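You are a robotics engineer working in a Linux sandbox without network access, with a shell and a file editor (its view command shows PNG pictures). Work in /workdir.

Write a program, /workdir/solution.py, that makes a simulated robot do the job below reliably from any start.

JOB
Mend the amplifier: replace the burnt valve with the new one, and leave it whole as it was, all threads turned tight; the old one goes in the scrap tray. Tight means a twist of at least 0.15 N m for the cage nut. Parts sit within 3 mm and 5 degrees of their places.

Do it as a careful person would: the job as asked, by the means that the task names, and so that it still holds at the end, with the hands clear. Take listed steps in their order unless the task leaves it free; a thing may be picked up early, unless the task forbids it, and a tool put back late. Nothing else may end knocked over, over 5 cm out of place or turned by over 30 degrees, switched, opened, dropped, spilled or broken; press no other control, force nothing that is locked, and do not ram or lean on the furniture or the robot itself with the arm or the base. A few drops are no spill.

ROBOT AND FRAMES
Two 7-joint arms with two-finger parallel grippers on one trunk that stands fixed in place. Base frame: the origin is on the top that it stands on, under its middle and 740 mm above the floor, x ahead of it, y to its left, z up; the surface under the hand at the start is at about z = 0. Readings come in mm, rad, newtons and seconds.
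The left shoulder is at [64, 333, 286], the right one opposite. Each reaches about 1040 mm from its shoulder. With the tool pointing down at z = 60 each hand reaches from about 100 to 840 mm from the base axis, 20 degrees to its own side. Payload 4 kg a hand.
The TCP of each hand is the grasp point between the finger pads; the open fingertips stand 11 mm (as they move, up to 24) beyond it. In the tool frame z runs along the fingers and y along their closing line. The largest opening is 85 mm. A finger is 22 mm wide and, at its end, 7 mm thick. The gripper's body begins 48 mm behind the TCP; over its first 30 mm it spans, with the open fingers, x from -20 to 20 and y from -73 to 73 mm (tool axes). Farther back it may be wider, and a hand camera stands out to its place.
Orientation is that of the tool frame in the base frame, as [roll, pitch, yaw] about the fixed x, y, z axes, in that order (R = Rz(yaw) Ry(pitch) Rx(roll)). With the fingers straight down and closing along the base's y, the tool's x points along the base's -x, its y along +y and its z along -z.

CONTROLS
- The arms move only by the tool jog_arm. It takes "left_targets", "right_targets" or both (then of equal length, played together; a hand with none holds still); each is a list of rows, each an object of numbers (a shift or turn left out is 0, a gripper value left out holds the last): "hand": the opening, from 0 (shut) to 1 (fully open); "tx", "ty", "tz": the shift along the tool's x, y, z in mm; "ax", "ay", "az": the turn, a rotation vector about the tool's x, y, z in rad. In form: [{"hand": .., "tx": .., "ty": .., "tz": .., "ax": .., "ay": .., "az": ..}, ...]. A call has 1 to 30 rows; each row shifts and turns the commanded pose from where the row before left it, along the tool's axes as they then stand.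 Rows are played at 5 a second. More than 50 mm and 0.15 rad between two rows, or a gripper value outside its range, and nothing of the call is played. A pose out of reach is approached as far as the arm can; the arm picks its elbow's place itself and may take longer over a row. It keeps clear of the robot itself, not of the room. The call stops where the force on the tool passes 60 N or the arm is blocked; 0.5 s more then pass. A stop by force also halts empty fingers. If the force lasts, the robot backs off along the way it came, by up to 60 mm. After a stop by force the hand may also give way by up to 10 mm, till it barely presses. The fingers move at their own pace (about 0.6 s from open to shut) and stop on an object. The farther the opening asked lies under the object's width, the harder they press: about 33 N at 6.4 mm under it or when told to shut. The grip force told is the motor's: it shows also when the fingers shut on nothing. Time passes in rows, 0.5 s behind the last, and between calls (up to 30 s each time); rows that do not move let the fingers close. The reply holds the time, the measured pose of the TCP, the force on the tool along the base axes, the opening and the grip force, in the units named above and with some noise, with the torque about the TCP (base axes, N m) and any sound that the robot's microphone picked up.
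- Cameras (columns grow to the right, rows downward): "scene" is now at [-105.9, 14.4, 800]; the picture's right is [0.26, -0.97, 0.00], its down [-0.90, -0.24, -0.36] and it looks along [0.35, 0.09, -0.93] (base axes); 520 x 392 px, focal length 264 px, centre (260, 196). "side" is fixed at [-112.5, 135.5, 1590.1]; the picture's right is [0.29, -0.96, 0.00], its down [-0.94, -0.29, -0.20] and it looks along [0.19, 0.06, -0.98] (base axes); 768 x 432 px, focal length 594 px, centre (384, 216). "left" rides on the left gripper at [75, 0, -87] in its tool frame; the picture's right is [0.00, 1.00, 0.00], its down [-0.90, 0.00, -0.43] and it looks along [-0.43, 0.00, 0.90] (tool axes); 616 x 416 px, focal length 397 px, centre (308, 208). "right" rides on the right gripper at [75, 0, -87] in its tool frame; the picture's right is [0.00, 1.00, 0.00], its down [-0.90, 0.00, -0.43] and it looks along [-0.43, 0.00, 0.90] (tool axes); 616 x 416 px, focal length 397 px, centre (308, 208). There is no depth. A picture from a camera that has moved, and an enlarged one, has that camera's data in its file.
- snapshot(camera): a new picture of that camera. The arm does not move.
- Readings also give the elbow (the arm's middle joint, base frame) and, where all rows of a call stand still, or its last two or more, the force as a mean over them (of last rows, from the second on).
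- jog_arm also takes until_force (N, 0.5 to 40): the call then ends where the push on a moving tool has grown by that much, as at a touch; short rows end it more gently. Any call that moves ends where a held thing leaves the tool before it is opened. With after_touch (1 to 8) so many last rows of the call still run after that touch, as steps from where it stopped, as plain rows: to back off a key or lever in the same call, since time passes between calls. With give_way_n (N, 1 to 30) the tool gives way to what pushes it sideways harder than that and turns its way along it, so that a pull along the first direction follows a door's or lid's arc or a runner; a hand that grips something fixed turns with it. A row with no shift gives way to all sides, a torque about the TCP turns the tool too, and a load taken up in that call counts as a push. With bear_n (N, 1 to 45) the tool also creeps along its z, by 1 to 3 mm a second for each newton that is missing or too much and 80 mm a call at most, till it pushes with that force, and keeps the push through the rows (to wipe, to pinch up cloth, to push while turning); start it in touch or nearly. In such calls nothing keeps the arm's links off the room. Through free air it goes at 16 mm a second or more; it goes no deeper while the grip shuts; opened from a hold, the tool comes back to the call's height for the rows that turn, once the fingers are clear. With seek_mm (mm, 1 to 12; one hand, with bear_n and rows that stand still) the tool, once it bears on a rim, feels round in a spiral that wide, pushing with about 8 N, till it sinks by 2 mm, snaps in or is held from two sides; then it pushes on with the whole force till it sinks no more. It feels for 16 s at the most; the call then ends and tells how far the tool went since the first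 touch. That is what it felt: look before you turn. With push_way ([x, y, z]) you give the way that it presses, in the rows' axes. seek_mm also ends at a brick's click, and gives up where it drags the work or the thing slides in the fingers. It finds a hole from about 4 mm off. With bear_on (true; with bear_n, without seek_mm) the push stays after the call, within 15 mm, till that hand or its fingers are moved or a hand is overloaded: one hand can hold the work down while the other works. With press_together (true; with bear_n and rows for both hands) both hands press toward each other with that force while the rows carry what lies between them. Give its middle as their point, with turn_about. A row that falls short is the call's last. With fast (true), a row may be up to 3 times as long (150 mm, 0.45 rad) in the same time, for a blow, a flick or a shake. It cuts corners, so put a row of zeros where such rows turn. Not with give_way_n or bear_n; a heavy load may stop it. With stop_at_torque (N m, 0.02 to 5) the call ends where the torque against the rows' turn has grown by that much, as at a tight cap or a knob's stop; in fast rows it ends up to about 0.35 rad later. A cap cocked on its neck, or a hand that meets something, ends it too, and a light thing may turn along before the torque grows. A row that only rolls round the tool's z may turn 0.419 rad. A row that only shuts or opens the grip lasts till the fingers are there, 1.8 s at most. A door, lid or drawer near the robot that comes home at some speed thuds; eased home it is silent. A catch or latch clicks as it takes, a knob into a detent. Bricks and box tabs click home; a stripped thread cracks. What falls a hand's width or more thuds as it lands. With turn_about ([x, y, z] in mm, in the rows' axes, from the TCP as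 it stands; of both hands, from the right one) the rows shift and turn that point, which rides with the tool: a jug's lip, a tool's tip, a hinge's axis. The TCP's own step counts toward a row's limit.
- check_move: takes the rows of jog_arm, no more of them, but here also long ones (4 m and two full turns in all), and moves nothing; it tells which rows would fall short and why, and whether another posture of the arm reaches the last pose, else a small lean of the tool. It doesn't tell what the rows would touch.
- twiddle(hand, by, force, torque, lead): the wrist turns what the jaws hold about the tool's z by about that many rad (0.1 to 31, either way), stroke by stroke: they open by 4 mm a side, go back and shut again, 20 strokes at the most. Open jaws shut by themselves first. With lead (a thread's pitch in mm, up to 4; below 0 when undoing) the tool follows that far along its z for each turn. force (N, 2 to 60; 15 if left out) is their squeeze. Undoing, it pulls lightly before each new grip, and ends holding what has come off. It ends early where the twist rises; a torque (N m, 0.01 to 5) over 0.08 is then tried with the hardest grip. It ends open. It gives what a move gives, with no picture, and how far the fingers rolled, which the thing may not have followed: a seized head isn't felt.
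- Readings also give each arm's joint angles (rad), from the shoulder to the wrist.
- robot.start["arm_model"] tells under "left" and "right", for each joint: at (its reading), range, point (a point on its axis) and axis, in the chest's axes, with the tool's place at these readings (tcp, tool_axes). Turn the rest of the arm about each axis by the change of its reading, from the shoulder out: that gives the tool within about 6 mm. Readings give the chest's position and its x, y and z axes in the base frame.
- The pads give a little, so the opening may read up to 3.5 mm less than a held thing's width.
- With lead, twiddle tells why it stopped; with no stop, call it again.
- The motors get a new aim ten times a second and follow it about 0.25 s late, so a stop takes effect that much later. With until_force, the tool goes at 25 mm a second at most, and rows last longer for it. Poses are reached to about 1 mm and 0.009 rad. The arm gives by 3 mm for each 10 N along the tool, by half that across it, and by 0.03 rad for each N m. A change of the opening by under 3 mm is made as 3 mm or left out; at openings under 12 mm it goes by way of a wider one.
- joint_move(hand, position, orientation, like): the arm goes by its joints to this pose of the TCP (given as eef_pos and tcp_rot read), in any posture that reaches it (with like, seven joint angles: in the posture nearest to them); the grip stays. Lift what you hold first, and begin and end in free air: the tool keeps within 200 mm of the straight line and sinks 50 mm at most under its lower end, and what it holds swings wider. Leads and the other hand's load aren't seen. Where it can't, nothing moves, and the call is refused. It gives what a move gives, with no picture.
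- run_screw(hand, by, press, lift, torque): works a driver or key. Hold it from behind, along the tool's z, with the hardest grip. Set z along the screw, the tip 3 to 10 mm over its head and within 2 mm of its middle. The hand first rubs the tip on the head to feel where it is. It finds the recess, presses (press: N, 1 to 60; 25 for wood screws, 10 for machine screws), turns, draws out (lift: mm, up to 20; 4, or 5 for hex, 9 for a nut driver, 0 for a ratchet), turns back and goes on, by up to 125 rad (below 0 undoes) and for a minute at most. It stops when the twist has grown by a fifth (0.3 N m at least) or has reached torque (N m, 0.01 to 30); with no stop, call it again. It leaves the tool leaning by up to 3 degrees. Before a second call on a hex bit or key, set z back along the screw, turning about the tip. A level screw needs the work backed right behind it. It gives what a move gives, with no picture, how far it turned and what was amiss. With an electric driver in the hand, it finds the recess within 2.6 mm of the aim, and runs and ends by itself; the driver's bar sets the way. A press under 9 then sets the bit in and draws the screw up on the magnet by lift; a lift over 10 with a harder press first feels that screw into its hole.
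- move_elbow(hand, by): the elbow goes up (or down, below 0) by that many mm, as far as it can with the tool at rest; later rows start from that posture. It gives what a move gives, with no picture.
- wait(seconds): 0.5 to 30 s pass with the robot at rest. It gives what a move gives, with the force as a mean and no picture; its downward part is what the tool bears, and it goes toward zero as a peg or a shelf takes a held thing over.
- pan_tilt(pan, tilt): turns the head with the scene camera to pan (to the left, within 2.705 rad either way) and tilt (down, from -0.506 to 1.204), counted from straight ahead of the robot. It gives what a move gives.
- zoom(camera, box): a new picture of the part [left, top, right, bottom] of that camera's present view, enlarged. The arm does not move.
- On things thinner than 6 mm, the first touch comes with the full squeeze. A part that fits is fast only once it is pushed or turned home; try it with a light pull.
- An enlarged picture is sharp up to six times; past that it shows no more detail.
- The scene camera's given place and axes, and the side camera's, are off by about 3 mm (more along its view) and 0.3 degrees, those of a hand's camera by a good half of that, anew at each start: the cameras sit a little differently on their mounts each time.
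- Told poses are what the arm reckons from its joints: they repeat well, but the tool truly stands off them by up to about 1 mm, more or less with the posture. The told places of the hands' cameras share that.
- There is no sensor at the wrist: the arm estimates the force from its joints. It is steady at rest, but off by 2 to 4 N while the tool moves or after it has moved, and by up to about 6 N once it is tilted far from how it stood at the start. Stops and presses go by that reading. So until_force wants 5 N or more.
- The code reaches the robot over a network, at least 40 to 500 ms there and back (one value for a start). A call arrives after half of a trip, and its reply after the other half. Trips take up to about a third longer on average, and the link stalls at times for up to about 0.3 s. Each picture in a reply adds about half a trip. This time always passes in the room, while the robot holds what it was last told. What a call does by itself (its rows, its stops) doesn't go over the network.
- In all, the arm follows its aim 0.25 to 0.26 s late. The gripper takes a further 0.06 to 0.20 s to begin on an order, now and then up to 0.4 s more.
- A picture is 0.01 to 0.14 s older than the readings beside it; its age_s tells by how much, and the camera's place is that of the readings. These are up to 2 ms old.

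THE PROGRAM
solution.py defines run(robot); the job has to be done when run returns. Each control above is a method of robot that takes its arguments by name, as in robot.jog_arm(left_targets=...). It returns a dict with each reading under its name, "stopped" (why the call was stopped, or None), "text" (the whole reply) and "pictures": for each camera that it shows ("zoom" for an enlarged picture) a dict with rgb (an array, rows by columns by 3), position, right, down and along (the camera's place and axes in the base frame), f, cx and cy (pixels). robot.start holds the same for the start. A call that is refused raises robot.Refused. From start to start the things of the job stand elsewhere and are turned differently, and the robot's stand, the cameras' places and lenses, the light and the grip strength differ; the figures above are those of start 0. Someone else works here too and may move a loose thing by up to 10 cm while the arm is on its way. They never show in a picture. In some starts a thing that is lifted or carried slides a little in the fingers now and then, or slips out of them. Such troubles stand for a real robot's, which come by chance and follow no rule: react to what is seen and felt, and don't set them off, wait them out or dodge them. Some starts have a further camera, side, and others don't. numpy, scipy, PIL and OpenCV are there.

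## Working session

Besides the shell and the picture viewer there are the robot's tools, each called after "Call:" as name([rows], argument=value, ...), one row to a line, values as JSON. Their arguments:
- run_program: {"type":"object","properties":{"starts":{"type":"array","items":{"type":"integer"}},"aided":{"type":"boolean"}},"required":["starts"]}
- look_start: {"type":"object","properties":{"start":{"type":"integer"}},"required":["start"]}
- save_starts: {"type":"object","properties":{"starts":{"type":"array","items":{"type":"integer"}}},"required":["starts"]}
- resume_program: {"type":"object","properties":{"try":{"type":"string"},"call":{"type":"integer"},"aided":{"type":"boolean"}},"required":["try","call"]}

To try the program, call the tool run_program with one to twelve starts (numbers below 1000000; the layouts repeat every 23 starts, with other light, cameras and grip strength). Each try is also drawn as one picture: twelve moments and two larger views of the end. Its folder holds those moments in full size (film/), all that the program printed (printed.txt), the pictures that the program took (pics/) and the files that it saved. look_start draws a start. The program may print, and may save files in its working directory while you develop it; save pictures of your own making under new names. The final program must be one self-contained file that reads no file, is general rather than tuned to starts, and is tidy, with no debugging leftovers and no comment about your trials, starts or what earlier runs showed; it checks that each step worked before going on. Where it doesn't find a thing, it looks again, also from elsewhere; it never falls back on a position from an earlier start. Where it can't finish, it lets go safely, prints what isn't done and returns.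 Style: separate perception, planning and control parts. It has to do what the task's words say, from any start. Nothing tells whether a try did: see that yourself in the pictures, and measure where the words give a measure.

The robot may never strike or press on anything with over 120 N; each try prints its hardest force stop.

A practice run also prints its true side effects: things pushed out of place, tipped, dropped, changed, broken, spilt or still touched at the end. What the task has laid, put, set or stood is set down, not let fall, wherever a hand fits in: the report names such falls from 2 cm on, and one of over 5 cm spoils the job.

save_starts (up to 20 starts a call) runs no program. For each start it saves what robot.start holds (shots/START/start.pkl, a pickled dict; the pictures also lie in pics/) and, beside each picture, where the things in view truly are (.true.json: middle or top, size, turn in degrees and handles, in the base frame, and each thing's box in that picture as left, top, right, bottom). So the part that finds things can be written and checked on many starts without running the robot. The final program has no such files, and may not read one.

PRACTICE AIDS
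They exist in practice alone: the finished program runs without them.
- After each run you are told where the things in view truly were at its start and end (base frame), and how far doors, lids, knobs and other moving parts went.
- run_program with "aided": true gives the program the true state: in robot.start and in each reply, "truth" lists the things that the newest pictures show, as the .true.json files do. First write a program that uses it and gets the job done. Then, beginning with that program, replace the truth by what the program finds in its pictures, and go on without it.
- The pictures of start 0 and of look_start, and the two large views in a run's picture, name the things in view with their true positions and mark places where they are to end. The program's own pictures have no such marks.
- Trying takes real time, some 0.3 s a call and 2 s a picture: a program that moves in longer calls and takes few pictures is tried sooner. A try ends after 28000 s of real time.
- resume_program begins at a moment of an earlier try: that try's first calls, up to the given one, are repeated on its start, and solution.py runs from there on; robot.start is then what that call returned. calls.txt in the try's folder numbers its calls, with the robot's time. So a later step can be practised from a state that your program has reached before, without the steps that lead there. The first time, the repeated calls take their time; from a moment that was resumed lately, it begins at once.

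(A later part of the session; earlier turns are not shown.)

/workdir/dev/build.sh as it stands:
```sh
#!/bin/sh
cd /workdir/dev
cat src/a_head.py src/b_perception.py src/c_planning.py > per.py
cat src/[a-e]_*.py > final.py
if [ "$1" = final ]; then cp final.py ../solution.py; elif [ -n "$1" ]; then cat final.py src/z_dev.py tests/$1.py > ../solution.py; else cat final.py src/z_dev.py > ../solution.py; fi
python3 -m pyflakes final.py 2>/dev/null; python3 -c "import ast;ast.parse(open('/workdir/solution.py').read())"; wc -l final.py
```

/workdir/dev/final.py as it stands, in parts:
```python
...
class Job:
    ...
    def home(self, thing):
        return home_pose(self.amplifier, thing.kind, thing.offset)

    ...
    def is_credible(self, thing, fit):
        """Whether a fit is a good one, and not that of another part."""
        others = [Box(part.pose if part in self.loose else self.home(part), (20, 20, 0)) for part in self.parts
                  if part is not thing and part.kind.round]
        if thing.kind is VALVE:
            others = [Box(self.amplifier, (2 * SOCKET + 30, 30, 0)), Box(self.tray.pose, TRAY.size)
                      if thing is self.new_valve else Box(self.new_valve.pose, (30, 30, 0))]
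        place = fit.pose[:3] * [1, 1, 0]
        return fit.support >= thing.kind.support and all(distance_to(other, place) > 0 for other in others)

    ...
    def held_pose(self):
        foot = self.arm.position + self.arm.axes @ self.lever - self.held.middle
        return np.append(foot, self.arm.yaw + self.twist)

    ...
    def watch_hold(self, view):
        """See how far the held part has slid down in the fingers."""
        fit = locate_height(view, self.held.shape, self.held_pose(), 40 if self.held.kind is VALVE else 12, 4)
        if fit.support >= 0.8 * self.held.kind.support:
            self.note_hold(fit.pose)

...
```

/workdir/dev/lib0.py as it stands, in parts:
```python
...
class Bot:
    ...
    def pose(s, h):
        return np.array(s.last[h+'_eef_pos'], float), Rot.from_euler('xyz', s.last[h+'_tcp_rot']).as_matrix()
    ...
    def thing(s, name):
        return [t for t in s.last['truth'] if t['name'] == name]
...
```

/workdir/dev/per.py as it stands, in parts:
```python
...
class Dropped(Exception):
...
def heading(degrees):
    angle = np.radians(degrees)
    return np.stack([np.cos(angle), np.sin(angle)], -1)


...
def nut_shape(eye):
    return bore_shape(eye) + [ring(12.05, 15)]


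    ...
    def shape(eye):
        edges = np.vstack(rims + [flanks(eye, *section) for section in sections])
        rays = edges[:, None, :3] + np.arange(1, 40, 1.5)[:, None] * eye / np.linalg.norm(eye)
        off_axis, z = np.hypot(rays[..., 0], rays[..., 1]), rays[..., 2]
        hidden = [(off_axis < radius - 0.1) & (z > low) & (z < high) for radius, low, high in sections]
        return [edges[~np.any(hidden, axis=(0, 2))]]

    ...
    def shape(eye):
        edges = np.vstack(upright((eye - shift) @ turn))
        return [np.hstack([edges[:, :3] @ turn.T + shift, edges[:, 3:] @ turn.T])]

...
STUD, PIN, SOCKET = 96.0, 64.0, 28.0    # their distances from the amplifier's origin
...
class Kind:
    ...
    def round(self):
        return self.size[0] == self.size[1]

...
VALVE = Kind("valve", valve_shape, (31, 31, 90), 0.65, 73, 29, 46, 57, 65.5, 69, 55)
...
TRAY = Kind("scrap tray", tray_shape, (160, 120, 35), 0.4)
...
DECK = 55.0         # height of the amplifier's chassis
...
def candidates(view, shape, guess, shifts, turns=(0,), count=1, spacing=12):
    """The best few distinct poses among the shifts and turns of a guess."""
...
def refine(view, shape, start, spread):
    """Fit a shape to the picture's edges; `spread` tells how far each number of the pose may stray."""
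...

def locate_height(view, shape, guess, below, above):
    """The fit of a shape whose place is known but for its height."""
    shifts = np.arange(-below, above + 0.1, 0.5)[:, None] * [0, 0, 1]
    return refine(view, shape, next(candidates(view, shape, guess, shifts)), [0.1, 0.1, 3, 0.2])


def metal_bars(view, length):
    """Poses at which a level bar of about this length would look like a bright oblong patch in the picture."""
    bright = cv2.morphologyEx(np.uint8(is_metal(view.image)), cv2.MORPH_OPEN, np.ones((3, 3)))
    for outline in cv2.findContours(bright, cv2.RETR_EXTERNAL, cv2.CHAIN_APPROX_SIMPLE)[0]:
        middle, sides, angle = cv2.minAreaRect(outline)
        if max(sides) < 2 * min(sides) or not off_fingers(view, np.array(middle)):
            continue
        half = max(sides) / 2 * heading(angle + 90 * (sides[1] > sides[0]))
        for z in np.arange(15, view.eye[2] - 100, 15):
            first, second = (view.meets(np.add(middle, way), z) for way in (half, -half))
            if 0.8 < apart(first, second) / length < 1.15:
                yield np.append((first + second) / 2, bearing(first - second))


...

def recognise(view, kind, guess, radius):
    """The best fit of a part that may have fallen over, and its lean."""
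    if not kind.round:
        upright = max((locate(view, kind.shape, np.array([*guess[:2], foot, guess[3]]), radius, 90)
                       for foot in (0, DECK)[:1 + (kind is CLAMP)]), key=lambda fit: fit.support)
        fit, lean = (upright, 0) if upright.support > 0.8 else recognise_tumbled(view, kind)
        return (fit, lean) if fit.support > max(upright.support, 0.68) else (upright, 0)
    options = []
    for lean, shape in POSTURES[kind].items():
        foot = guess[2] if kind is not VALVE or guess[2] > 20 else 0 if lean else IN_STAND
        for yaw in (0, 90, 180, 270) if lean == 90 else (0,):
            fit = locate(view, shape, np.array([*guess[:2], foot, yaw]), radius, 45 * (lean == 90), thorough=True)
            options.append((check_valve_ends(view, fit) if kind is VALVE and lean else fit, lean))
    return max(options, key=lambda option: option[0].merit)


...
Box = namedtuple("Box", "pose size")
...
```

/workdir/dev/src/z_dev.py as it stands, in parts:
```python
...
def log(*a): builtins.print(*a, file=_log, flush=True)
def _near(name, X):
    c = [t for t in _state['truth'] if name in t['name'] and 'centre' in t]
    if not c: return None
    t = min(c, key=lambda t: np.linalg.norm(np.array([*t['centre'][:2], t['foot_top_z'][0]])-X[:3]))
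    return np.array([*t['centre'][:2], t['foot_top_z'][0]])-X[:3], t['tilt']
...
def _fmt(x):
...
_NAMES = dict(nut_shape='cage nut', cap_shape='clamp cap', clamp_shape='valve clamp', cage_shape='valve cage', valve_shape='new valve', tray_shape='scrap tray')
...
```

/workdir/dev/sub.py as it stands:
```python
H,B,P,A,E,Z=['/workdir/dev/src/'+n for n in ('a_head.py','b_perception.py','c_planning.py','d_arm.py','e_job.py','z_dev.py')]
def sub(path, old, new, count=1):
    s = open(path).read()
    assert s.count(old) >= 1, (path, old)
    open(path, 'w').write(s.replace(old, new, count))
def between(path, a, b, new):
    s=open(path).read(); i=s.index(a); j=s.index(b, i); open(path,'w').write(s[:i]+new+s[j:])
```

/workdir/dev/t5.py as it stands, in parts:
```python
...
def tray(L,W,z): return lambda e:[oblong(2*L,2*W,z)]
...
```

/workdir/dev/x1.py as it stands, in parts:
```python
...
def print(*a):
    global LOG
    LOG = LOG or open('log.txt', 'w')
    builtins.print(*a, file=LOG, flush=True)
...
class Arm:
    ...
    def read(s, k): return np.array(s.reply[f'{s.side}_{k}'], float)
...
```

View /tmp/m.png

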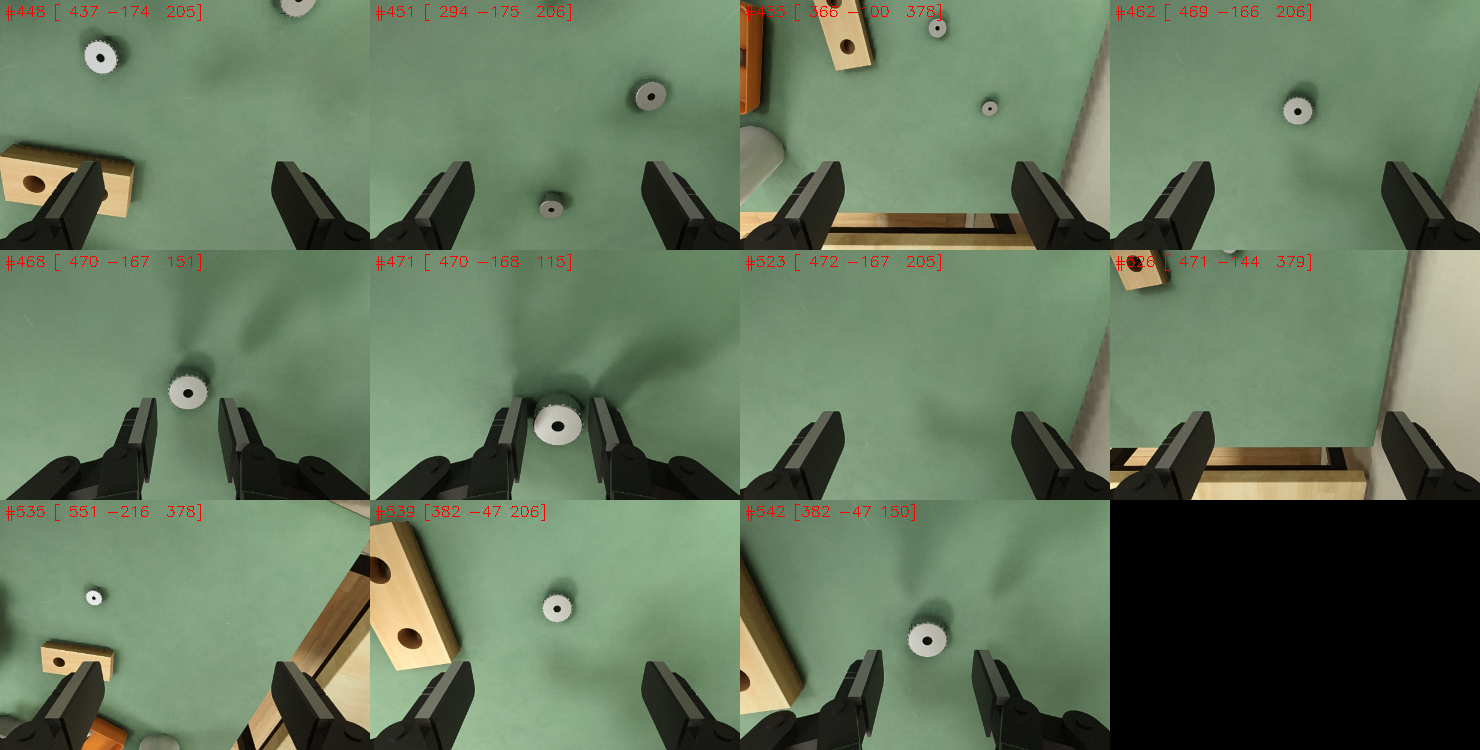

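```bash
cd /workdir/dev; python3 - <<'E'
from sub import *
between(E,'''        others = [Box(part.pose if part in self.loose''','''        place = fit.pose[:3] * [1, 1, 0]''','''        others = [Box(part.pose if part in self.loose else self.home(part), (20, 20, 15)) for part in self.parts
                  if part is not thing and part.kind.round]
        if thing.kind is VALVE:
            others = [Box(self.amplifier, (2 * SOCKET + 30, 30, DECK)), Box(self.tray.pose, TRAY.size)
                      if thing is self.new_valve else Box(self.new_valve.pose, VALVE.size)]
''')
between(B,'''def locate_height(''','''def metal_bars(''','''def locate_height(view, shape, guess, below, above):
    """The fit of a shape whose place is known but for its height."""
    shifts = np.arange(-below, above + 0.1, 0.5)[:, None] * [0, 0, 1]
    return refine(view, shape, next(candidates(view, shape, guess, shifts)), [1, 0.1, 3, 0.2])


def locate_held(view, thing, guess, yaw):
    """The fit of a held part. It may have slid down in the fingers or, if that fits much better, toward `yaw`."""
    below = 40 if thing.kind is VALVE else 12
    sunk = locate_height(view, thing.shape, guess, below, 4)
    shifts = np.array([[*way * heading(yaw), z] for way in np.linspace(-4.5, 4.5, 13) for z in np.arange(-below, 4, 0.5)])
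    slid = refine(view, thing.shape, next(candidates(view, thing.shape, guess, shifts)), [2, 2, 3, 1])
    return slid if slid.support > max(sunk.support + 0.15, thing.kind.support) else sunk


''')
sub(B,'''    shifts = np.array([[*way * heading(yaw), z] for way in np.linspace(-4.5, 4.5, 13) for z in np.arange(-below, 4, 0.5)])
''','''    ways, heights = np.linspace(-4.5, 4.5, 13), np.arange(-below, 4.1, 0.5)
    shifts = np.array([[*way * heading(yaw), z] for way, z in product(ways, heights)])
''')
sub(E,'''        """See how far the held part has slid down in the fingers."""
        fit = locate_height(view, self.held.shape, self.held_pose(), 40 if self.held.kind is VALVE else 12, 4)
''','''        """See how far the held part has slid in the fingers."""
        fit = locate_held(view, self.held, self.held_pose(), self.arm.yaw)
''')
sub(Z,"def recognise(view, kind, guess, radius):\n    global locate","""_locate_held = locate_held
def locate_held(view, thing, guess, yaw):
    r = _locate_held(view, thing, guess, yaw); t = _near(_NAMES.get(thing.shape.__name__, '??'), r.pose)
    log(f"HELD {thing.kind.name} d={r.pose-guess} -> {_fmt(r)}", f'truth-fit={t[0]} tilt {t[1]}' if t else ''); return r
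def recognise(view, kind, guess, radius):
    global locate""")
E
./build.sh; python3 - <<'E'
import glob,re,numpy as np
H=[];S=[]
for d in sorted(glob.glob('/workdir/runs/04[679]_*')+glob.glob('/workdir/runs/03[79]_*')):
    L=open(d+'/log.txt').read()
    for m in re.finditer(r'twiddle[^\n]*\n(?:(?!FIT locate_height)[^\n]*\n)*?FIT locate_height pic\d+ nut_shape[^\n]*?-> \[([^\]]*)\] s=([\d.]+)',L):
        H.append(round(float(m.group(1).split()[2])-176,1)); S.append(float(m.group(2)))
print(len(H),sorted(H)[:6],sorted(H)[-12:],sorted(S)[:6])
E
```

```text
1806 final.py
92 [-0.7, -0.5, -0.5, -0.5, -0.4, -0.4] [0.6, 0.6, 0.6, 0.6, 0.6, 0.6, 0.7, 0.7, 0.9, 1.0, 1.0, 1.3] [0.68, 0.71, 0.71, 0.72, 0.74, 0.74]
```

```bash
cd /workdir/dev && ls && cat build.sh && grep -n "def screw_down" -A 60 src/e_job.py
```

```text
build.sh
cal.json
core.py
crops.py
e1.py
e10.py
e11.py
e12.py
e13.py
e2.py
e3.py
e4.py
e5.py
e6.py
e7.py
e8.py
e9.py
final.py
geo.py
kin.py
layouts.json
layouts.pkl
lg.sh
lib0.py
mont.py
old
per.py
probes.py
q.py
seg.sh
slip.sh
slips.sh
src
stats.py
sub.py
t1.py
t10.py
t2.py
t20.py
t21.py
t22.py
t23.py
t24.py
t25.py
t26.py
t27.py
t28.py
t29.py
t3.py
t30.py
t4.py
t40.py
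t41.py
t42.py
t43.py
t5.py
t50.py
t51.py
t52.py
t53.py
t54.py
t55.py
t56.py
t57.py
t6.py
t7.py
t8.py
t9.py
tests
ts.sh
util.py
verify.py
x1.py
xs.py
#!/bin/sh
cd /workdir/dev
cat src/a_head.py src/b_perception.py src/c_planning.py > per.py
cat src/[a-e]_*.py > final.py
if [ "$1" = final ]; then cp final.py ../solution.py; elif [ -n "$1" ]; then cat final.py src/z_dev.py tests/$1.py > ../solution.py; else cat final.py src/z_dev.py > ../solution.py; fi
python3 -m pyflakes final.py 2>/dev/null; python3 -c "import ast;ast.parse(open('/workdir/solution.py').read())"; wc -l final.py
608:    def screw_down(self, nut):
609-        """Turn a nut that sits on its stud down, until it is both low and tight."""
610-        tight = False
611-        for _ in range(8):
612-            self.arm.unwind()
613-            height = self.height_in_place(nut, self.hover(nut, NUT.home + 35))
614-            if height is None:
615-                raise Unfinished("the cage nut is not seen on its stud")
616-            if tight and height < 1.2:
617-                return
618-            nut.pose = self.home(nut) + [0, 0, max(height - 0.5, 0), 0]
619-            low, high = stroke_range(nut.pose)
620-            self.arm.move([*self.arm.aim, low if tight else high])
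621-            if not self.descend_on(nut):
622-                continue
623-            if tight:
624-                self.arm.stroke(-1, 15)
625-                self.arm.grip(34)
626-            for _ in range(int((height - 0.8) / 0.5)):
627-                if self.arm.stroke(1, 21, 0.5, stop_at_torque=0.45):
628-                    break
629-                self.arm.stroke(-1, 34)
630-            tight = self.arm.tighten(NUT_TORQUE)
631-            self.arm.grip(NUT.opening)
632-            self.arm.rise(35, step=15)
633-        raise Unfinished("the cage nut does not get tight")
634-
635-    def put_in(self, part):
636-        self.deliver(part, self.insert)
637-        if part.kind is NUT:
638-            self.screw_down(part)
639-        elif part.kind is not CAP:
640-            self.check_home(part)
641-
642-    def withdraw(self):
643-        """Set down what is still held, and take the hand away."""
644-        if self.held:
645-            self.choose_spot(self.held)
646-            self.set_down(self.held)
647-        place, yaw, _ = RESTS["right"]
648-        self.arm.travel(place, [yaw], height=290, opening=FULL_OPENING)
649-
650-
651-def run(robot):
652-    job = Job(robot)
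653-    steps = job.steps()
654-    try:
655-        while steps:
656-            _, action, *arguments = steps[0]
657-            action(*arguments)
658-            steps.pop(0)
659-    except (Unfinished, Dropped, robot.Refused) as reason:
660-        print(f"Stopped: {reason}. Not done: {'; '.join(step[0] for step in steps)}.")
661-    try:
662-        job.withdraw()
663-    except (Unfinished, Dropped, robot.Refused) as reason:
664-        print(f"The hand could not be withdrawn: {reason}.")
665-    if not steps:
666-        print("The amplifier is mended.")
```

```bash
cd /workdir/dev && cat src/e_job.py
```

```text
# ======================================================================================================
# Control: the job
# ======================================================================================================

LOOKOUTS = (([300, -60, 430], -0.1), ([270, -300, 400], 0.15), ([290, 30, 430], -0.35))   # hand and head
NUT_TORQUE = 0.25
PRESS_LIMIT = 48.0


class Job:
    def __init__(self, robot):
        self.robot = robot
        self.arm = Arm(robot, "right")
        self.mount = np.zeros(6)
        self.amplifier = self.free = None
        self.cage, self.clamp = Thing(CAGE, offset=0), Thing(CLAMP, offset=0)
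        self.parts = [Thing(NUT, offset=-STUD), Thing(NUT, offset=STUD), self.cage,
                      Thing(CAP, offset=-PIN), Thing(CAP, offset=PIN), self.clamp]
        self.tray, self.burnt_valve, self.new_valve = Thing(TRAY), Thing(VALVE), Thing(VALVE)
        self.loose = []         # things that are neither in the amplifier nor in the hand
        self.held = None
        self.lever = None       # from the TCP to the held thing's middle, in the tool's frame
        self.twist = 0.0        # the held thing's yaw less the hand's
        self.slant = 0.0        # the hand's tilt at which the held thing is level

    def steps(self):
        return ([("find the amplifier, the new valve and the tray", self.prepare)]
                + [(f"take off a {part.kind.name}", self.take_off, part) for part in self.parts]
                + [("put the burnt valve in the scrap tray", self.scrap_burnt_valve),
                   ("plug in the new valve", self.put_in, self.new_valve)]
                + [(f"put back a {part.kind.name}", self.put_in, part) for part in self.parts[::-1]])

    def home(self, thing):
        return home_pose(self.amplifier, thing.kind, thing.offset)

    def boxes(self, but=None):
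        closed = self.cage not in self.loose and self.cage is not self.held
        things = [box for thing in self.loose if thing is not but for box in boxes_of(thing)]
        return surroundings(self.free) + amplifier_boxes(self.amplifier, closed) + things

    def free_spots(self, thing):
        """Places on the table for a thing, other than those chosen so far."""
        taken = [Box(part.spot, part.kind.size) for part in {thing, *self.parts} if part.spot is not None]
        return parking_poses(thing.kind, self.free, self.boxes(but=thing) + taken)

    def choose_spot(self, thing):
        spots = self.free_spots(thing)
        if not spots:
            raise Unfinished(f"there is no room on the table for the {thing.kind.name}")
        thing.spot = spots[0]

    # ---- Looking ----

    def look(self):
        return View(self.robot.snapshot(camera="right")["pictures"]["right"], self.mount)

    def zoom(self, view, place):
        pixel, half = view.project(place[:3]), 80 / view.mm_per_pixel(place)
        corner = np.clip(pixel - half, 0, np.maximum(view.size - 2 * half, 0))
        box = np.minimum([corner, corner + 2 * half], view.size).astype(int).ravel().tolist()
        return View(self.robot.zoom(camera="right", box=box)["pictures"]["zoom"], self.mount)

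    def look_from_head(self, lookout):
        place, pan = lookout
        self.arm.travel(place, [120], height=place[2])
        self.robot.pan_tilt(pan=pan, tilt=1.2)
        return View(self.robot.snapshot(camera="scene")["pictures"]["scene"])

    def look_over_amplifier(self):
        self.arm.travel(shifted(self.amplifier, 35, z=290)[:3], self.amplifier[3:], opening=FULL_OPENING)
        return self.look()

    def prepare(self):
        left = Arm(self.robot, "left")
        for arm in (left, self.arm):
            arm.move([min(arm.aim[0], 300), *arm.aim[1:]])
        left.swing_to_rest()
        if not any(self.survey(self.look_from_head(lookout)) and self.measure_amplifier() for lookout in LOOKOUTS):
            raise Unfinished("the amplifier, the valve stand or the tray was not found")
        self.find(self.new_valve, radius=45)
        for part in sorted(self.parts, key=lambda part: -part.kind.size[0]):
            part.pose = self.home(part)
            self.choose_spot(part)

    def survey(self, view):
        amplifier = find_by_colour(view, AMPLIFIER, is_dark, 130, 180)
        tray = find_by_colour(view, TRAY, is_orange, 20, 90)
        stand = find_by_colour(view, STAND, is_wood, 22, 90)
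        if amplifier is None or tray is None or stand is None:
            return False
        self.amplifier, self.free = amplifier, free_table(view)
        self.tray.pose, self.new_valve.pose = tray, stand + [0, 0, IN_STAND, 0]
        self.loose = [self.tray, Thing(STAND, stand), self.new_valve]
        return True

    def measure_amplifier(self):
        """Look at both nuts from several sides. That fixes the amplifier's pose and the camera's mount."""
        fit = locate(self.look_over_amplifier(), closed_cage_shape, self.amplifier, 25, 5)
        if fit.support < 0.3:
            return False
        sightings, places = [], [home_pose(fit.pose, NUT, offset) for offset in (STUD, -STUD)]
        for index, place in enumerate(places):
            low, high = stroke_range(place)
            for z, yaw in ((265, working_yaw(NUT, place)), (245, high), (218, low)):
                self.arm.travel([*place[:2], z], [yaw], opening=FULL_OPENING if z > 230 else 55)
                view = self.look()
                nut = locate(view, nut_shape, place, 8)
                if nut.support < 0.45:
                    return False
                bore = refine(view, bore_shape, nut.pose, [3, 3, 0, 0]).pose
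                sightings.append((view.picture, index, view.project(bore[:3] + [0, 0, 15])))
        self.mount, (first, second) = calibrate(sightings, [place[:2] for place in places])
        self.amplifier = np.array([*(first + second) / 2, 0, bearing(first - second)])
        return abs(apart(first, second) - 2 * STUD) < 1.5

    def amplifier_moved(self, view):
        """Check the amplifier's pose in a picture, and correct it if it is clearly another."""
        fit = locate(view, chassis_shape, self.amplifier, 8, 2)
        if fit.support < 0.38:
            fit = locate(view, chassis_shape, self.amplifier, 120, 25)
        moved = fit.support > 0.5 and (apart(fit.pose, self.amplifier) > 2.5
                                       or abs(fit.pose[3] - self.amplifier[3]) > 1.2)
        if moved:
            self.amplifier = fit.pose
        return moved

    def hover(self, thing, foot):
        """Go over a part's home, as high as when its foot is held at `foot`. Returns the picture from there."""
        kind = thing.kind
        for _ in range(4):
            home = self.home(thing)
            if self.held:
                self.carry([*home[:2], foot], working_yaw(kind, home, self.slant))
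            else:
                self.arm.travel([*home[:2], foot + kind.grip], [working_yaw(kind, home)], opening=kind.opening)
            view = self.look()
            if not self.amplifier_moved(view):
                return view
        raise Unfinished("the amplifier does not stay in place")

    def height_in_place(self, thing, view):
        """How far above its home a part is seen to be; None if it is not seen there."""
        kind = thing.kind
        fit = locate_height(view, kind.shape, self.home(thing), 3, kind.rim - kind.home + 1)
        return fit.pose[2] - kind.home if fit.support >= 0.7 * kind.support else None

    def seen_in_place(self, thing, radius):
        """Correct a thing's pose by a new picture. Returns whether it is seen within a radius of it."""
        swing = 15 if thing.lean == 90 else 0 if thing.kind.round else 2 + radius / 3
        fit = locate(self.look(), thing.shape, thing.pose, radius, swing)
        seen = fit.support >= 0.85 * thing.kind.support
        if seen:
            thing.pose = fit.pose
        return seen

    def go_to_look(self, poses):
        """Take the open hand to each of the poses that it can reach, in turn."""
        for *place, yaw in poses:
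            if self.arm.can_follow(self.arm.way_to(place, [yaw])):
                self.arm.travel(place, [yaw], opening=FULL_OPENING)
                yield True

    def is_credible(self, thing, fit):
        """Whether a fit is a good one, and not that of another part."""
        others = [Box(part.pose if part in self.loose else self.home(part), (20, 20, 15)) for part in self.parts
                  if part is not thing and part.kind.round]
        if thing.kind is VALVE:
            others = [Box(self.amplifier, (2 * SOCKET + 30, 30, DECK)), Box(self.tray.pose, TRAY.size)
                      if thing is self.new_valve else Box(self.new_valve.pose, VALVE.size)]
        place = fit.pose[:3] * [1, 1, 0]
        return fit.support >= thing.kind.support and all(distance_to(other, place) > 0 for other in others)

    def identify(self, thing):
        """Look at a thing from close by, from several sides if need be, and take its pose and lean."""
        boxes = self.boxes(but=thing)
        for _ in self.go_to_look(viewpoints(thing, boxes)[:3]):
            view, guesses = self.look(), []
            if thing.kind in (NUT, CAP):
                guesses = resting_places(view, view.project(thing.pose[:3] + [0, 0, 10]), boxes)
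            fit, lean = max((recognise(view, thing.kind, guess, 20) for guess in guesses or [thing.pose]),
                            key=lambda option: option[0].merit)
            if self.is_credible(thing, fit):
                thing.pose, thing.lean = fit.pose, lean
                return True
        return False

    def sightings(self, thing):
        """The fits and leans with which a new picture seems to show a thing, the surest first."""
        kind, view, boxes = thing.kind, self.look(), self.boxes(but=thing)
        if kind.round:
            radius = kind.size[2] / 2 + 4
            places = [place for pixel in small_things(view, kind.size[0])
                      for place in resting_places(view, pixel, boxes) if self.is_credible(thing, Fit(place, 1, 0))]
            options = [recognise(self.zoom(view, place), kind, place, radius)
                       for place in likeliest(view, kind, places, radius)]
        else:
            options = [recognise(view, kind, np.append(view.meets(view.centre, 0), 90), 150)]
        return sorted((option for option in options if self.is_credible(thing, option[0])),
                      key=lambda option: -option[0].support)[:2]

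    def find(self, thing, radius=12):
        """Look for a loose thing where it was last, and then all over the table."""
        if thing.lean == 0 and any(self.go_to_look(viewpoints(thing, self.boxes(but=thing)))):
            if self.seen_in_place(thing, radius):
                return
        elif thing.kind.round and self.identify(thing) and (thing.lean != 90 or self.identify(thing)):
            return
        for _ in self.go_to_look(search_stations(thing.pose)):
            for fit, thing.lean in self.sightings(thing):
                thing.pose = fit.pose
                if self.identify(thing):
                    return
            self.arm.unwind()
        raise Unfinished(f"the {thing.kind.name} was not found")

    # ---- Holding ----

    def held_pose(self):
        foot = self.arm.position + self.arm.axes @ self.lever - self.held.middle
        return np.append(foot, self.arm.yaw + self.twist)

    def note_hold(self, pose):
        self.lever = self.arm.axes.T @ (pose[:3] + self.held.middle - self.arm.position)
        self.twist = nearest_angle(pose[3] - self.arm.yaw, 0, 360 if self.held.lean else 180)

    def watch_hold(self, view):
        """See how far the held part has slid in the fingers."""
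        fit = locate_held(view, self.held, self.held_pose(), self.arm.yaw)
        if fit.support >= 0.8 * self.held.kind.support:
            self.note_hold(fit.pose)

    def check_hold(self, valve):
        """A valve that has slid far down in the fingers as it was lifted is put back, to be taken anew."""
        foot = self.held_pose()[2]
        self.watch_hold(self.look())
        if self.held_pose()[2] < foot - 10 or self.arm.width < self.arm.held_width - 1:
            self.arm.feel(self.tcp_height(valve.pose[2] - 5))
            self.arm.grip(VALVE.opening)
            self.arm.rise(40, step=15)
            raise Dropped

    def tcp_height(self, foot):
        """The TCP's height at which the held part's foot is at this one."""
        return foot + self.arm.position[2] - self.held_pose()[2]

    def way_to_carry(self, foot, yaw):
        """Waypoints that bring the held part's foot to a place. It is kept low, so that it can't fall far."""
        arm, kind = self.arm, self.held.kind
        hang = self.held.middle - attitude(yaw, self.slant) @ self.lever
        askew = abs(heading(arm.yaw + self.twist)[0]) > 0.5 or abs(yaw - arm.yaw) > 60
        if self.slant or arm.angles[1] or (askew and not kind.round):
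            return arm.way_to(foot[:3] + hang, [yaw, self.slant], max(CRUISE, 212 + hang[2]))
        points = low_route(arm.position, foot[:3] + hang, kind, hang[2], self.boxes())
        return [*np.column_stack([points, np.linspace(arm.angles[0], yaw, len(points))]), foot[:3] + hang]

    def carry(self, foot, yaw):
        self.arm.move(*self.way_to_carry(foot, yaw), step=40)

    def bring(self, pose):
        """Move the held part to a pose close by."""
        now = self.held_pose()
        turn = None if self.held.kind.round else self.arm.yaw + nearest_angle(pose[3] - now[3], 0)
        self.arm.settle(self.arm.position + pose[:3] - now[:3], turn)

    def take_hold(self, thing, width):
        """Shut the fingers. Returns whether the thing, of this width, is between them."""
        opening = self.arm.width
        self.arm.grip(0)
        if abs(self.arm.width - width) > (10 if width == ASKEW_WIDTH else 5 if thing.tumbled else 2.5):
            self.arm.grip(opening)
            return False
        self.held, self.arm.held_width, self.slant = thing, self.arm.width, self.arm.angles[1]
        self.note_hold(thing.pose)
        return True

    def let_go(self, opening):
        self.arm.unload()
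        self.held = None
        self.arm.grip(opening)

    def descend_on(self, thing, yaw=None):
        """Lower the open hand round a thing. Returns whether it got there freely."""
        goal = grasp_point(thing, *self.arm.angles[:2])
        self.arm.settle(goal + [0, 0, 30], yaw)
        if self.arm.feel(goal[2], force=8, step=5) and self.arm.feel(goal[2], force=8):
            return False
        self.arm.settle(goal, yaw)
        return True

    def reach_for(self, thing, failed):
        """Bring the open hand over a loose thing, for the best grasp that the arm can do. Returns that grasp."""
        for grasp in grasps(thing, self.boxes(but=thing), failed)[:60]:
            tcp = grasp_point(thing, grasp.yaw, grasp.tilt)
            wary = grasp.gap <= ROOMY or thing.tumbled
            hover = [*tcp[:2], max(tcp[2] + 35, CRUISE * wary)]
< truncated lines 296-337 >
...hing.pose) > 10:
                failed.clear()
            grasp = self.reach_for(thing, failed)
            if not self.grasp_loose(thing, grasp):
                failed.append(grasp)
                thing.lean = thing.lean or None
                continue
            found = replace(thing)
            thing.lean, self.slant = grasp.lean_after, grasp.tilt_after
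            makeshift = found.tumbled or by_ends(found, grasp.yaw) or (self.slant and thing.kind is not VALVE)
            if not thing.lean and not makeshift:
                return
            self.set_right(thing, found, grasp)
            failed.clear()
        raise Unfinished(f"the {thing.kind.name} could not be picked up")

    def set_right(self, thing, found, grasp):
        """Set the held thing down so that the next grasp is a better one."""
        for thing.spot in [thing.spot] * (thing.spot is not None) + self.free_spots(thing):
            for yaw, after in placings(replace(found, spot=thing.spot), grasp, self.boxes()):
                if self.arm.can_follow(self.way_to_carry(thing.spot, yaw)):
                    self.twist = after.pose[3] - yaw
                    self.set_down(thing, yaw)
                    thing.lean = None if thing.kind.round else 0
                    return
        raise Unfinished(f"the {thing.kind.name} could not be set upright")

    def set_down(self, thing, yaw=90):
        """Set the held thing on the table, at its spot or at another one if something is there."""
        for _ in range(4):
            self.carry(thing.spot[:3] + [0, 0, 30], yaw)
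            self.watch_hold(self.look())
            touched = self.arm.feel(self.tcp_height(-8))
            if touched and self.held_pose()[2] > 4:
                touched = self.arm.feel(self.tcp_height(-8))
                self.watch_hold(self.look())
            if touched and self.held_pose()[2] < 8:
                thing.pose = self.held_pose() * [1, 1, 0, 1]
                self.let_go(max(self.arm.width + 12, 0 if thing.lean else thing.kind.opening))
                self.loose.append(thing)
                self.arm.rise(40, step=15)
                return True
            self.arm.rise(30, step=10)
            self.choose_spot(thing)
        raise Unfinished(f"the {thing.kind.name} could not be set down")

    def note_drop(self, thing):
        """After a slip, see whether the part has landed on its seat; otherwise it is loose somewhere below."""
        last, self.held = self.held_pose(), None
        thing.pose, thing.lean = last * [1, 1, 0, 1], None
        self.loose += [thing] * (thing not in self.loose)
        if apart(last, self.home(thing)) < 70:
            height = self.height_in_place(thing, self.hover(thing, max(thing.kind.rim + 45, last[2])))
            if height is not None:
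                thing.pose, thing.lean = self.home(thing) + [0, 0, height, 0], 0
                self.loose.remove(thing)

    def fetch(self, thing):
        """Get a thing into the hand, from the table or from its place in the amplifier."""
        if thing in self.loose:
            self.pick_up(thing)
        else:
            self.arm.unwind()
            (self.unscrew if thing.kind is NUT else self.pull_out)(thing)
        if thing.kind is VALVE and abs(self.slant - self.arm.angles[1]) < 1:
            self.check_hold(thing)

    def deliver(self, thing, put_down):
        """Do `put_down` with the thing in the hand, fetching it first, and again if it slips out."""
        for _ in range(5):
            try:
                if not self.held:
                    self.fetch(thing)
                if put_down(thing):
                    return
                if thing.kind is not VALVE:
                    self.set_down(thing)
            except Dropped:
                self.note_drop(thing)
        raise Unfinished(f"the {thing.kind.name} could not be put in its place")

    # ---- Taking apart ----

    def grasp_in_place(self, thing, yaw=None):
        kind, foot = thing.kind, thing.pose[2]
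        for _ in range(3):
            self.hover(thing, foot + 40)
            thing.pose = self.home(thing) + [0, 0, foot - kind.home, 0]
            if yaw is not None:
                self.arm.move([*self.arm.aim, yaw])
            if self.descend_on(thing, None if kind.round else thing.pose[3]) and self.take_hold(thing, kind.width):
                return
            self.arm.rise(40, step=15)
        raise Unfinished(f"the {kind.name} could not be gripped")

    def pull_out(self, thing):
        """Draw a part straight up off its seat, slowly while that holds it back."""
        self.grasp_in_place(thing)
        start = self.arm.position[2]
        while self.arm.position[2] < start + 8 or self.arm.push < -8:
            if self.arm.push < -PRESS_LIMIT or self.arm.aim[2] > start + 40:
                self.arm.rise(GIVE * self.arm.push, step=2)
                self.let_go(thing.kind.opening)
                raise Unfinished(f"the {thing.kind.name} does not come off")
            self.arm.rise(2.5)
        self.arm.rise(25, step=10)

    def unscrew(self, nut):
        """Turn a nut up, half a turn a stroke, until a light pull takes it off."""
        self.grasp_in_place(nut, stroke_range(self.home(nut))[0])
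        self.held = self.arm.held_width = None
        for batch, strokes in enumerate((round(13 - 2 * (nut.pose[2] - NUT.home)), 2, 2, 4, 6)):
            for count in range(strokes):
                self.arm.stroke(-1, 21 if count else 15, sink=0 if batch else -0.5)
                if count < strokes - 1:
                    self.arm.stroke(1, 34)
            height = self.arm.position[2]
            nut.pose[2] = height - NUT.grip
            if self.take_hold(nut, NUT.width) and not self.arm.feel(height + 14, force=7, step=2):
                return
            self.arm.settle([*nut.pose[:2], height])
            self.let_go(34)
            if strokes > 0:
                self.arm.stroke(1, 34)
        raise Unfinished("the cage nut does not come off")

    def take_off(self, part):
        """Take a part off and park it. If it falls into a tight corner, it waits there until more is clear."""
        try:
            self.deliver(part, self.set_down)
        except Unreachable:
            if part.pose[2] > 1:
                raise
            return
        if not self.seen_in_place(part, 6):
            part.lean = None
            self.find(part)

    def scrap_burnt_valve(self):
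        valve = self.burnt_valve
        self.arm.unwind()
        valve.offset = find_burnt_side(self.look_over_amplifier(), self.amplifier)
        for offset in (-SOCKET, SOCKET):
            if valve.offset is None:
                valve.offset = find_burnt_side(self.hover(Thing(VALVE, offset=offset), 187), self.amplifier)
        if valve.offset is None:
            raise Unfinished("neither valve looks burnt")
        valve.pose, self.new_valve.offset = self.home(valve), valve.offset
        try:
            self.deliver(valve, self.lay_in_tray)
        except Unreachable:
            if distance_to(Box(self.tray.pose, TRAY.size), valve.pose[:3]) > 0:
                raise

    def tray_seen(self, radius, swing):
        fit = locate(self.look(), TRAY.shape, self.tray.pose, radius, swing)
        if fit.support >= TRAY.support:
            self.tray.pose = fit.pose
        return fit.support >= TRAY.support

    def go_over_tray(self):
        """Go to where the camera sees the tray, and return a path into it that the arm can follow."""
        for lookout in LOOKOUTS:
            paths = tray_paths(self.tray.pose, self.boxes(but=self.tray)) or [tray_path(self.tray.pose[:2], 160)]
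            first = paths[0][0]
            self.arm.travel([*first[:2], 290], [min(first[3], 140)])
            self.arm.move(first)
            if self.tray_seen(20, 8) or self.tray_seen(120, 45):
                for path in tray_paths(self.tray.pose, self.boxes(but=self.tray))[:20]:
                    if self.arm.can_follow(path):
                        return path
                raise Unfinished("the scrap tray is out of reach")
            self.arm.move([*first[:2], 290, 140, 0, 0])
            found = find_by_colour(self.look_from_head(lookout), TRAY, is_orange, 20, 90)
            self.tray.pose = self.tray.pose if found is None else found
        raise Unfinished("the scrap tray was not found")

    def lay_in_tray(self, _valve):
        for _ in range(4):
            above, tipped, near, down = self.go_over_tray()
            planned, lowest = self.tray.pose, down[2] - 20
            self.arm.move(above, tipped, near)
            landed = self.arm.feel(lowest)
            if landed and self.arm.position[2] > 62:
                landed = self.arm.feel(lowest)
            if landed and self.arm.position[2] < 68 and self.tray_seen(10, 4) and apart(planned, self.tray.pose) < 15:
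                self.let_go(VALVE.opening)
                self.arm.move(self.arm.aim - 30 * self.arm.aim_axes[:, 2] + [0, 0, 40], step=20)
            else:
                self.arm.rise(40, step=20)
            self.arm.move(tipped, above)
            inside = not self.held and is_dark(tray_floor(self.look(), self.tray.pose)).mean() > 0.06
            self.arm.move([*above[:2], 290, 140, 0, 0])
            if inside:
                return True
            if not self.held:
                raise Unfinished("the burnt valve is not seen in the scrap tray")
        raise Unfinished("the burnt valve could not be laid in the scrap tray")

    # ---- Putting together ----

    def enter(self, part):
        """Lower the held part onto its studs, pins or socket, feeling for them. Returns whether it is on."""
        kind = part.kind
        clear = {CAGE: 200, VALVE: 145}.get(kind, kind.rim + 25)
        view = self.hover(part, clear)
        self.watch_hold(view)
        home = self.home(part)
        if kind is VALVE:
            socket = locate(view, socket_shape, home, 3)
            home = socket.pose if socket.support > 0.6 else home
        self.bring(np.array([*home[:2], clear, home[3]]))
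        self.arm.feel(self.tcp_height(kind.rim + 8), force=8, step=5)
        self.arm.sounds.clear()
        for shift in probing_offsets(1.3 if kind is VALVE else 1.7):
            self.bring(np.array([*(home[:2] + shift), max(kind.rim, self.held_pose()[2]) + 5, home[3]]))
            touched = self.arm.feel(self.tcp_height(kind.home - 8), force=14 if kind is VALVE else 6, step=2)
            self.watch_hold(self.look())
            if touched and self.held_pose()[2] < kind.entered:
                return True
            self.arm.rise(max(kind.rim - self.held_pose()[2], 0) + 1, step=5)
        self.arm.rise(15, step=5)
        return False

    def press(self):
        """Push down until something snaps in or the force is as high as it should get."""
        spot = self.arm.position[:2]
        for _ in range(40):
            if self.arm.heard("snap") or self.arm.push > PRESS_LIMIT:
                break
            self.arm.move(self.arm.aim + [*0.6 * (spot - self.arm.position[:2]), -1.5])
        return self.arm.heard("snap")

    def insert(self, part):
        """Put the held part in its place and let go. Returns False, still holding it, if it won't go on."""
        kind = part.kind
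        if not self.enter(part):
            return False
        snapped = kind in (VALVE, CAP) and self.press()
        self.let_go(min(kind.opening, 42))
        self.arm.rise(35, step=15)
        if kind in (VALVE, CAP) and not snapped:
            self.push_home(part)
        return True

    def touch_top(self, part):
        """Lay the shut fingertips on a part. Returns how far above its home it is."""
        home = self.home(part)
        seated = home[2] + part.kind.size[2] + FINGERTIP
        self.arm.move([*home[:2], seated + 20, self.arm.angles[0], 0, 0])
        self.arm.grip(0)
        self.arm.settle([*home[:2], seated + 15])
        self.arm.feel(seated - 5, step=2)
        return self.arm.position[2] - seated

    def push_home(self, part):
        """Press on the top of a part that has not snapped in."""
        done = abs(self.touch_top(part)) < 1.5 or self.press()
        self.arm.rise(35, step=5)
        if not done:
            raise Unfinished(f"the {part.kind.name} does not snap in")

    def check_home(self, part):
        """See that a part sits in its place; where the picture leaves a doubt, feel it."""
        height = self.height_in_place(part, self.look())
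        if height is None or abs(height) > 1.5:
            height = self.touch_top(part)
            self.arm.rise(35, step=15)
        if abs(height) > 2.8:
            raise Unfinished(f"the {part.kind.name} does not sit in its place")

    def screw_down(self, nut):
        """Turn a nut that sits on its stud down, until it is both low and tight."""
        tight = False
        for _ in range(8):
            self.arm.unwind()
            height = self.height_in_place(nut, self.hover(nut, NUT.home + 35))
            if height is None:
                raise Unfinished("the cage nut is not seen on its stud")
            if tight and height < 1.2:
                return
            nut.pose = self.home(nut) + [0, 0, max(height - 0.5, 0), 0]
            low, high = stroke_range(nut.pose)
            self.arm.move([*self.arm.aim, low if tight else high])
            if not self.descend_on(nut):
                continue
            if tight:
                self.arm.stroke(-1, 15)
                self.arm.grip(34)
            for _ in range(int((height - 0.8) / 0.5)):
                if self.arm.stroke(1, 21, 0.5, stop_at_torque=0.45):
                    break
                self.arm.stroke(-1, 34)
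            tight = self.arm.tighten(NUT_TORQUE)
            self.arm.grip(NUT.opening)
            self.arm.rise(35, step=15)
        raise Unfinished("the cage nut does not get tight")

    def put_in(self, part):
        self.deliver(part, self.insert)
        if part.kind is NUT:
            self.screw_down(part)
        elif part.kind is not CAP:
            self.check_home(part)

    def withdraw(self):
        """Set down what is still held, and take the hand away."""
        if self.held:
            self.choose_spot(self.held)
            self.set_down(self.held)
        place, yaw, _ = RESTS["right"]
        self.arm.travel(place, [yaw], height=290, opening=FULL_OPENING)


def run(robot):
    job = Job(robot)
    steps = job.steps()
    try:
        while steps:
            _, action, *arguments = steps[0]
            action(*arguments)
            steps.pop(0)
    except (Unfinished, Dropped, robot.Refused) as reason:
        print(f"Stopped: {reason}. Not done: {'; '.join(step[0] for step in steps)}.")
    try:
        job.withdraw()
    except (Unfinished, Dropped, robot.Refused) as reason:
        print(f"The hand could not be withdrawn: {reason}.")
    if not steps:
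        print("The amplifier is mended.")
```

```bash
cd /workdir/dev && cat src/d_arm.py
```

```text
# ======================================================================================================
# Control: the arm
# ======================================================================================================

GIVE = 0.3      # mm per N along the tool
RESTS = {"left": ([220, 560, 430], 220, [0.7, -0.43, 1.06, 1.56, 0.38, 1.79, 2.84]),    # place, yaw and posture
         "right": ([300, -150, 330], 90, [0.66, 0.0, 0.0, 1.8, 0.0, 1.4, 0.9])}


class Arm:
    """One arm. A waypoint is (x, y, z), then optionally yaw, tilt and roll as in `attitude`.

    The robot's rows are steps from the commanded pose, so that pose is tracked here as the aim.
    """

    def __init__(self, robot, side):
        self.robot, self.side, self.reply = robot, side, robot.start
        self.sounds = []
        self.held_width = None
        self.angles = np.array([50.0, 0.0, 0.0])
        self.reset_aim()

    def reading(self, name):
        return np.array(self.reply[f"{self.side}_{name}"], float)

    @property
    def position(self):
        return self.reading("eef_pos")

    @property
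    def axes(self):
        return Rotation.from_euler("xyz", self.reading("tcp_rot")).as_matrix()

    @property
    def yaw(self):
        return nearest_angle(bearing(self.axes[:, 0]), self.angles[0], 360)

    @property
    def push(self):
        """The upward force on the tool."""
        return self.reading("ft_force")[2]

    @property
    def width(self):
        return float(self.reading("gripper_width"))

    def reset_aim(self):
        self.aim, self.aim_axes = self.position, self.axes
        if not self.angles[2]:
            self.angles[0] = self.yaw

    def call(self, control, **arguments):
        self.reply = getattr(self.robot, control)(**arguments)
        self.sounds += [line for line in self.reply["text"].splitlines() if line.startswith("heard")]
        return self.reply["stopped"]

    def heard(self, sound):
        return any(sound in line for line in self.sounds)

    def jog(self, rows, **options):
        """Play rows. Returns whether the touch or twist asked for in the options ended them."""
        stopped = self.call("jog_arm", **{f"{self.side}_targets": rows}, **options)
        fell_short = "out of reach" in self.reply["text"]
        as_asked = bool(stopped) and "asked" in stopped
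        if as_asked and "until_force" in options:
            self.aim[2] = self.position[2]
        elif stopped or fell_short:
            self.reset_aim()
        if stopped and not as_asked:
            self.call("wait", seconds=0.6)
        if self.held_width and self.width < self.held_width / 2:
            self.held_width = None
            raise Dropped
        if fell_short or (stopped and not as_asked):
            raise Unfinished(f"the {self.side} arm did not get through: {stopped or 'out of reach'}")
        return as_asked

    def rows(self, waypoints, step, turn_step=8):
        """The rows along straight lines through the waypoints, and the aim and angles where they end."""
        rows, aim, aim_axes, angles = [], self.aim, self.aim_axes, self.angles
        for waypoint in waypoints:
            start, run = aim, waypoint[:3] - aim
            swing = np.append(waypoint[3:], angles[len(waypoint) - 3:]) - angles
            leftover = Rotation.from_matrix(attitude(*angles).T @ aim_axes).as_rotvec()
            turning = np.abs(swing).sum() + np.degrees(np.linalg.norm(leftover))
            count = int(max(1, np.ceil(np.linalg.norm(run) / step), np.ceil(turning / turn_step)))
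            for share in np.arange(1, count + 1) / count:
                axes = attitude(*(angles + share * swing)) @ Rotation.from_rotvec((1 - share) * leftover).as_matrix()
                shift = np.round(aim_axes.T @ (start + share * run - aim), 1)
                turn = np.round(Rotation.from_matrix(aim_axes.T @ axes).as_rotvec(), 3)
                rows.append(dict(zip(("tx", "ty", "tz", "ax", "ay", "az"), [*shift.tolist(), *turn.tolist()])))
                aim, aim_axes = aim + aim_axes @ shift, aim_axes @ Rotation.from_rotvec(turn).as_matrix()
            angles = angles + swing
        return rows, (aim, aim_axes, angles)

    def can_follow(self, waypoints):
        rows, _ = self.rows(waypoints, 150, 25)
        reply = self.robot.check_move(**{f"{self.side}_targets": rows[:30]})
        return not reply.get(f"{self.side} hand would fall short")

    def move(self, *waypoints, step=45.0, opening=None):
        """Go through the waypoints and come to rest."""
        rows, end = self.rows(waypoints, step)
        if opening is not None:
            rows[0]["hand"] = min(opening / FULL_OPENING, 1)
        rows += [{"tz": 0.0}] * 2
        self.aim, self.aim_axes, self.angles = end
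        for first in range(0, len(rows), 30):
            self.jog(rows[first:first + 30])

    def rise(self, by, step=45.0):
        self.move(self.aim + [0, 0, by], step=step)

    def feel(self, z, force=6.0, step=3.0):
        """Go up or down until the TCP is at height z or meets something. Returns whether it met something."""
        rows, end = self.rows([self.aim + [0, 0, z - self.position[2]]], step)
        self.aim, self.aim_axes, self.angles = end
        return any(self.jog(rows[first:first + 30], until_force=force) for first in range(0, len(rows), 30))

    def way_to(self, goal, angles, height=CRUISE):
        """Waypoints from free air to a goal, by way of a height at which nothing is in the way."""
        self.aim = self.position
        if apart(self.aim, goal) < 15 and abs(angles[0] - self.angles[0]) < 20:
            height = max(self.aim[2], goal[2])
        up, *across = route(self.aim, goal, max(height, goal[2]))
        angles = np.append(angles, np.zeros(3 - len(angles)))
        return [up] + [[*point, *angles] for point in across]

    def travel(self, goal, angles, height=CRUISE, opening=None):
        self.move(*self.way_to(goal, angles, height), opening=opening)

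    def settle(self, goal, yaw=None):
        """Go to a place close by, correcting by the readings."""
        for _ in range(3):
            miss, turn = goal - self.position, 0.0 if yaw is None else yaw - self.yaw
            if np.hypot(*miss[:2]) < 0.55 and abs(miss[2]) < 1 and abs(turn) < 0.2:
                return
            miss *= 1 if np.linalg.norm(miss) > 2 else 0.7
            self.move([*(self.aim + miss), self.angles[0] + turn], step=20)

    def grip(self, opening):
        if opening:
            self.held_width = None
        self.jog([{"hand": min(opening / FULL_OPENING, 1)}])

    def loosen(self):
        """Hold on with the least squeeze."""
        self.jog([{"hand": (self.width - 2.5) / FULL_OPENING}])

    def stroke(self, way, opening, sink=0.0, **options):
        """Roll the hand by one stroke, clockwise from above if `way` is 1, with the fingers at an opening."""
        sinks = np.diff(np.round(np.linspace(0, sink, 9), 1))
        rows = [{"az": way * STROKE / 8, "tz": float(part)} for part in sinks]
        self.aim = self.aim + sink * self.aim_axes[:, 2]
        self.aim_axes = self.aim_axes @ about_z(np.degrees(way * STROKE))
        self.angles[0] -= np.degrees(way * STROKE) / 2
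        twisted = self.jog([{"hand": opening / FULL_OPENING}] + rows, **options)
        self.angles[0] -= 0 if twisted else np.degrees(way * STROKE) / 2
        return twisted

    def tighten(self, torque):
        """Turn what is between the fingers a little further. Returns whether the torque was reached."""
        stopped = self.call("twiddle", hand=self.side, by=16, lead=1, torque=torque)
        base, _, upper_arm, *_, wrist = np.degrees(self.reading("joint angles"))
        self.angles[0] = base - upper_arm + wrist       # rough, but it tells which way round the hand has gone
        self.reset_aim()
        return bool(stopped) and "torque asked" in stopped

    def unload(self):
        for _ in range(4):
            if self.push > 4:
                self.rise(0.9 * GIVE * self.push, step=2)

    def swing_to_rest(self):
        place, yaw, posture = RESTS[self.side]
        self.call("joint_move", hand=self.side, position=place, like=posture,
                  orientation=Rotation.from_matrix(attitude(yaw)).as_euler("xyz").tolist())
        self.reset_aim()

    def unwind(self):
        """If the upper arm has rolled far over, go to the rest and take up the plain posture there."""
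        if abs(self.reading("joint angles")[2]) > 0.9:
            place, yaw, _ = RESTS[self.side]
            self.travel(place, [yaw], height=290)
            self.call("move_elbow", hand=self.side, by=300)
            self.swing_to_rest()
```

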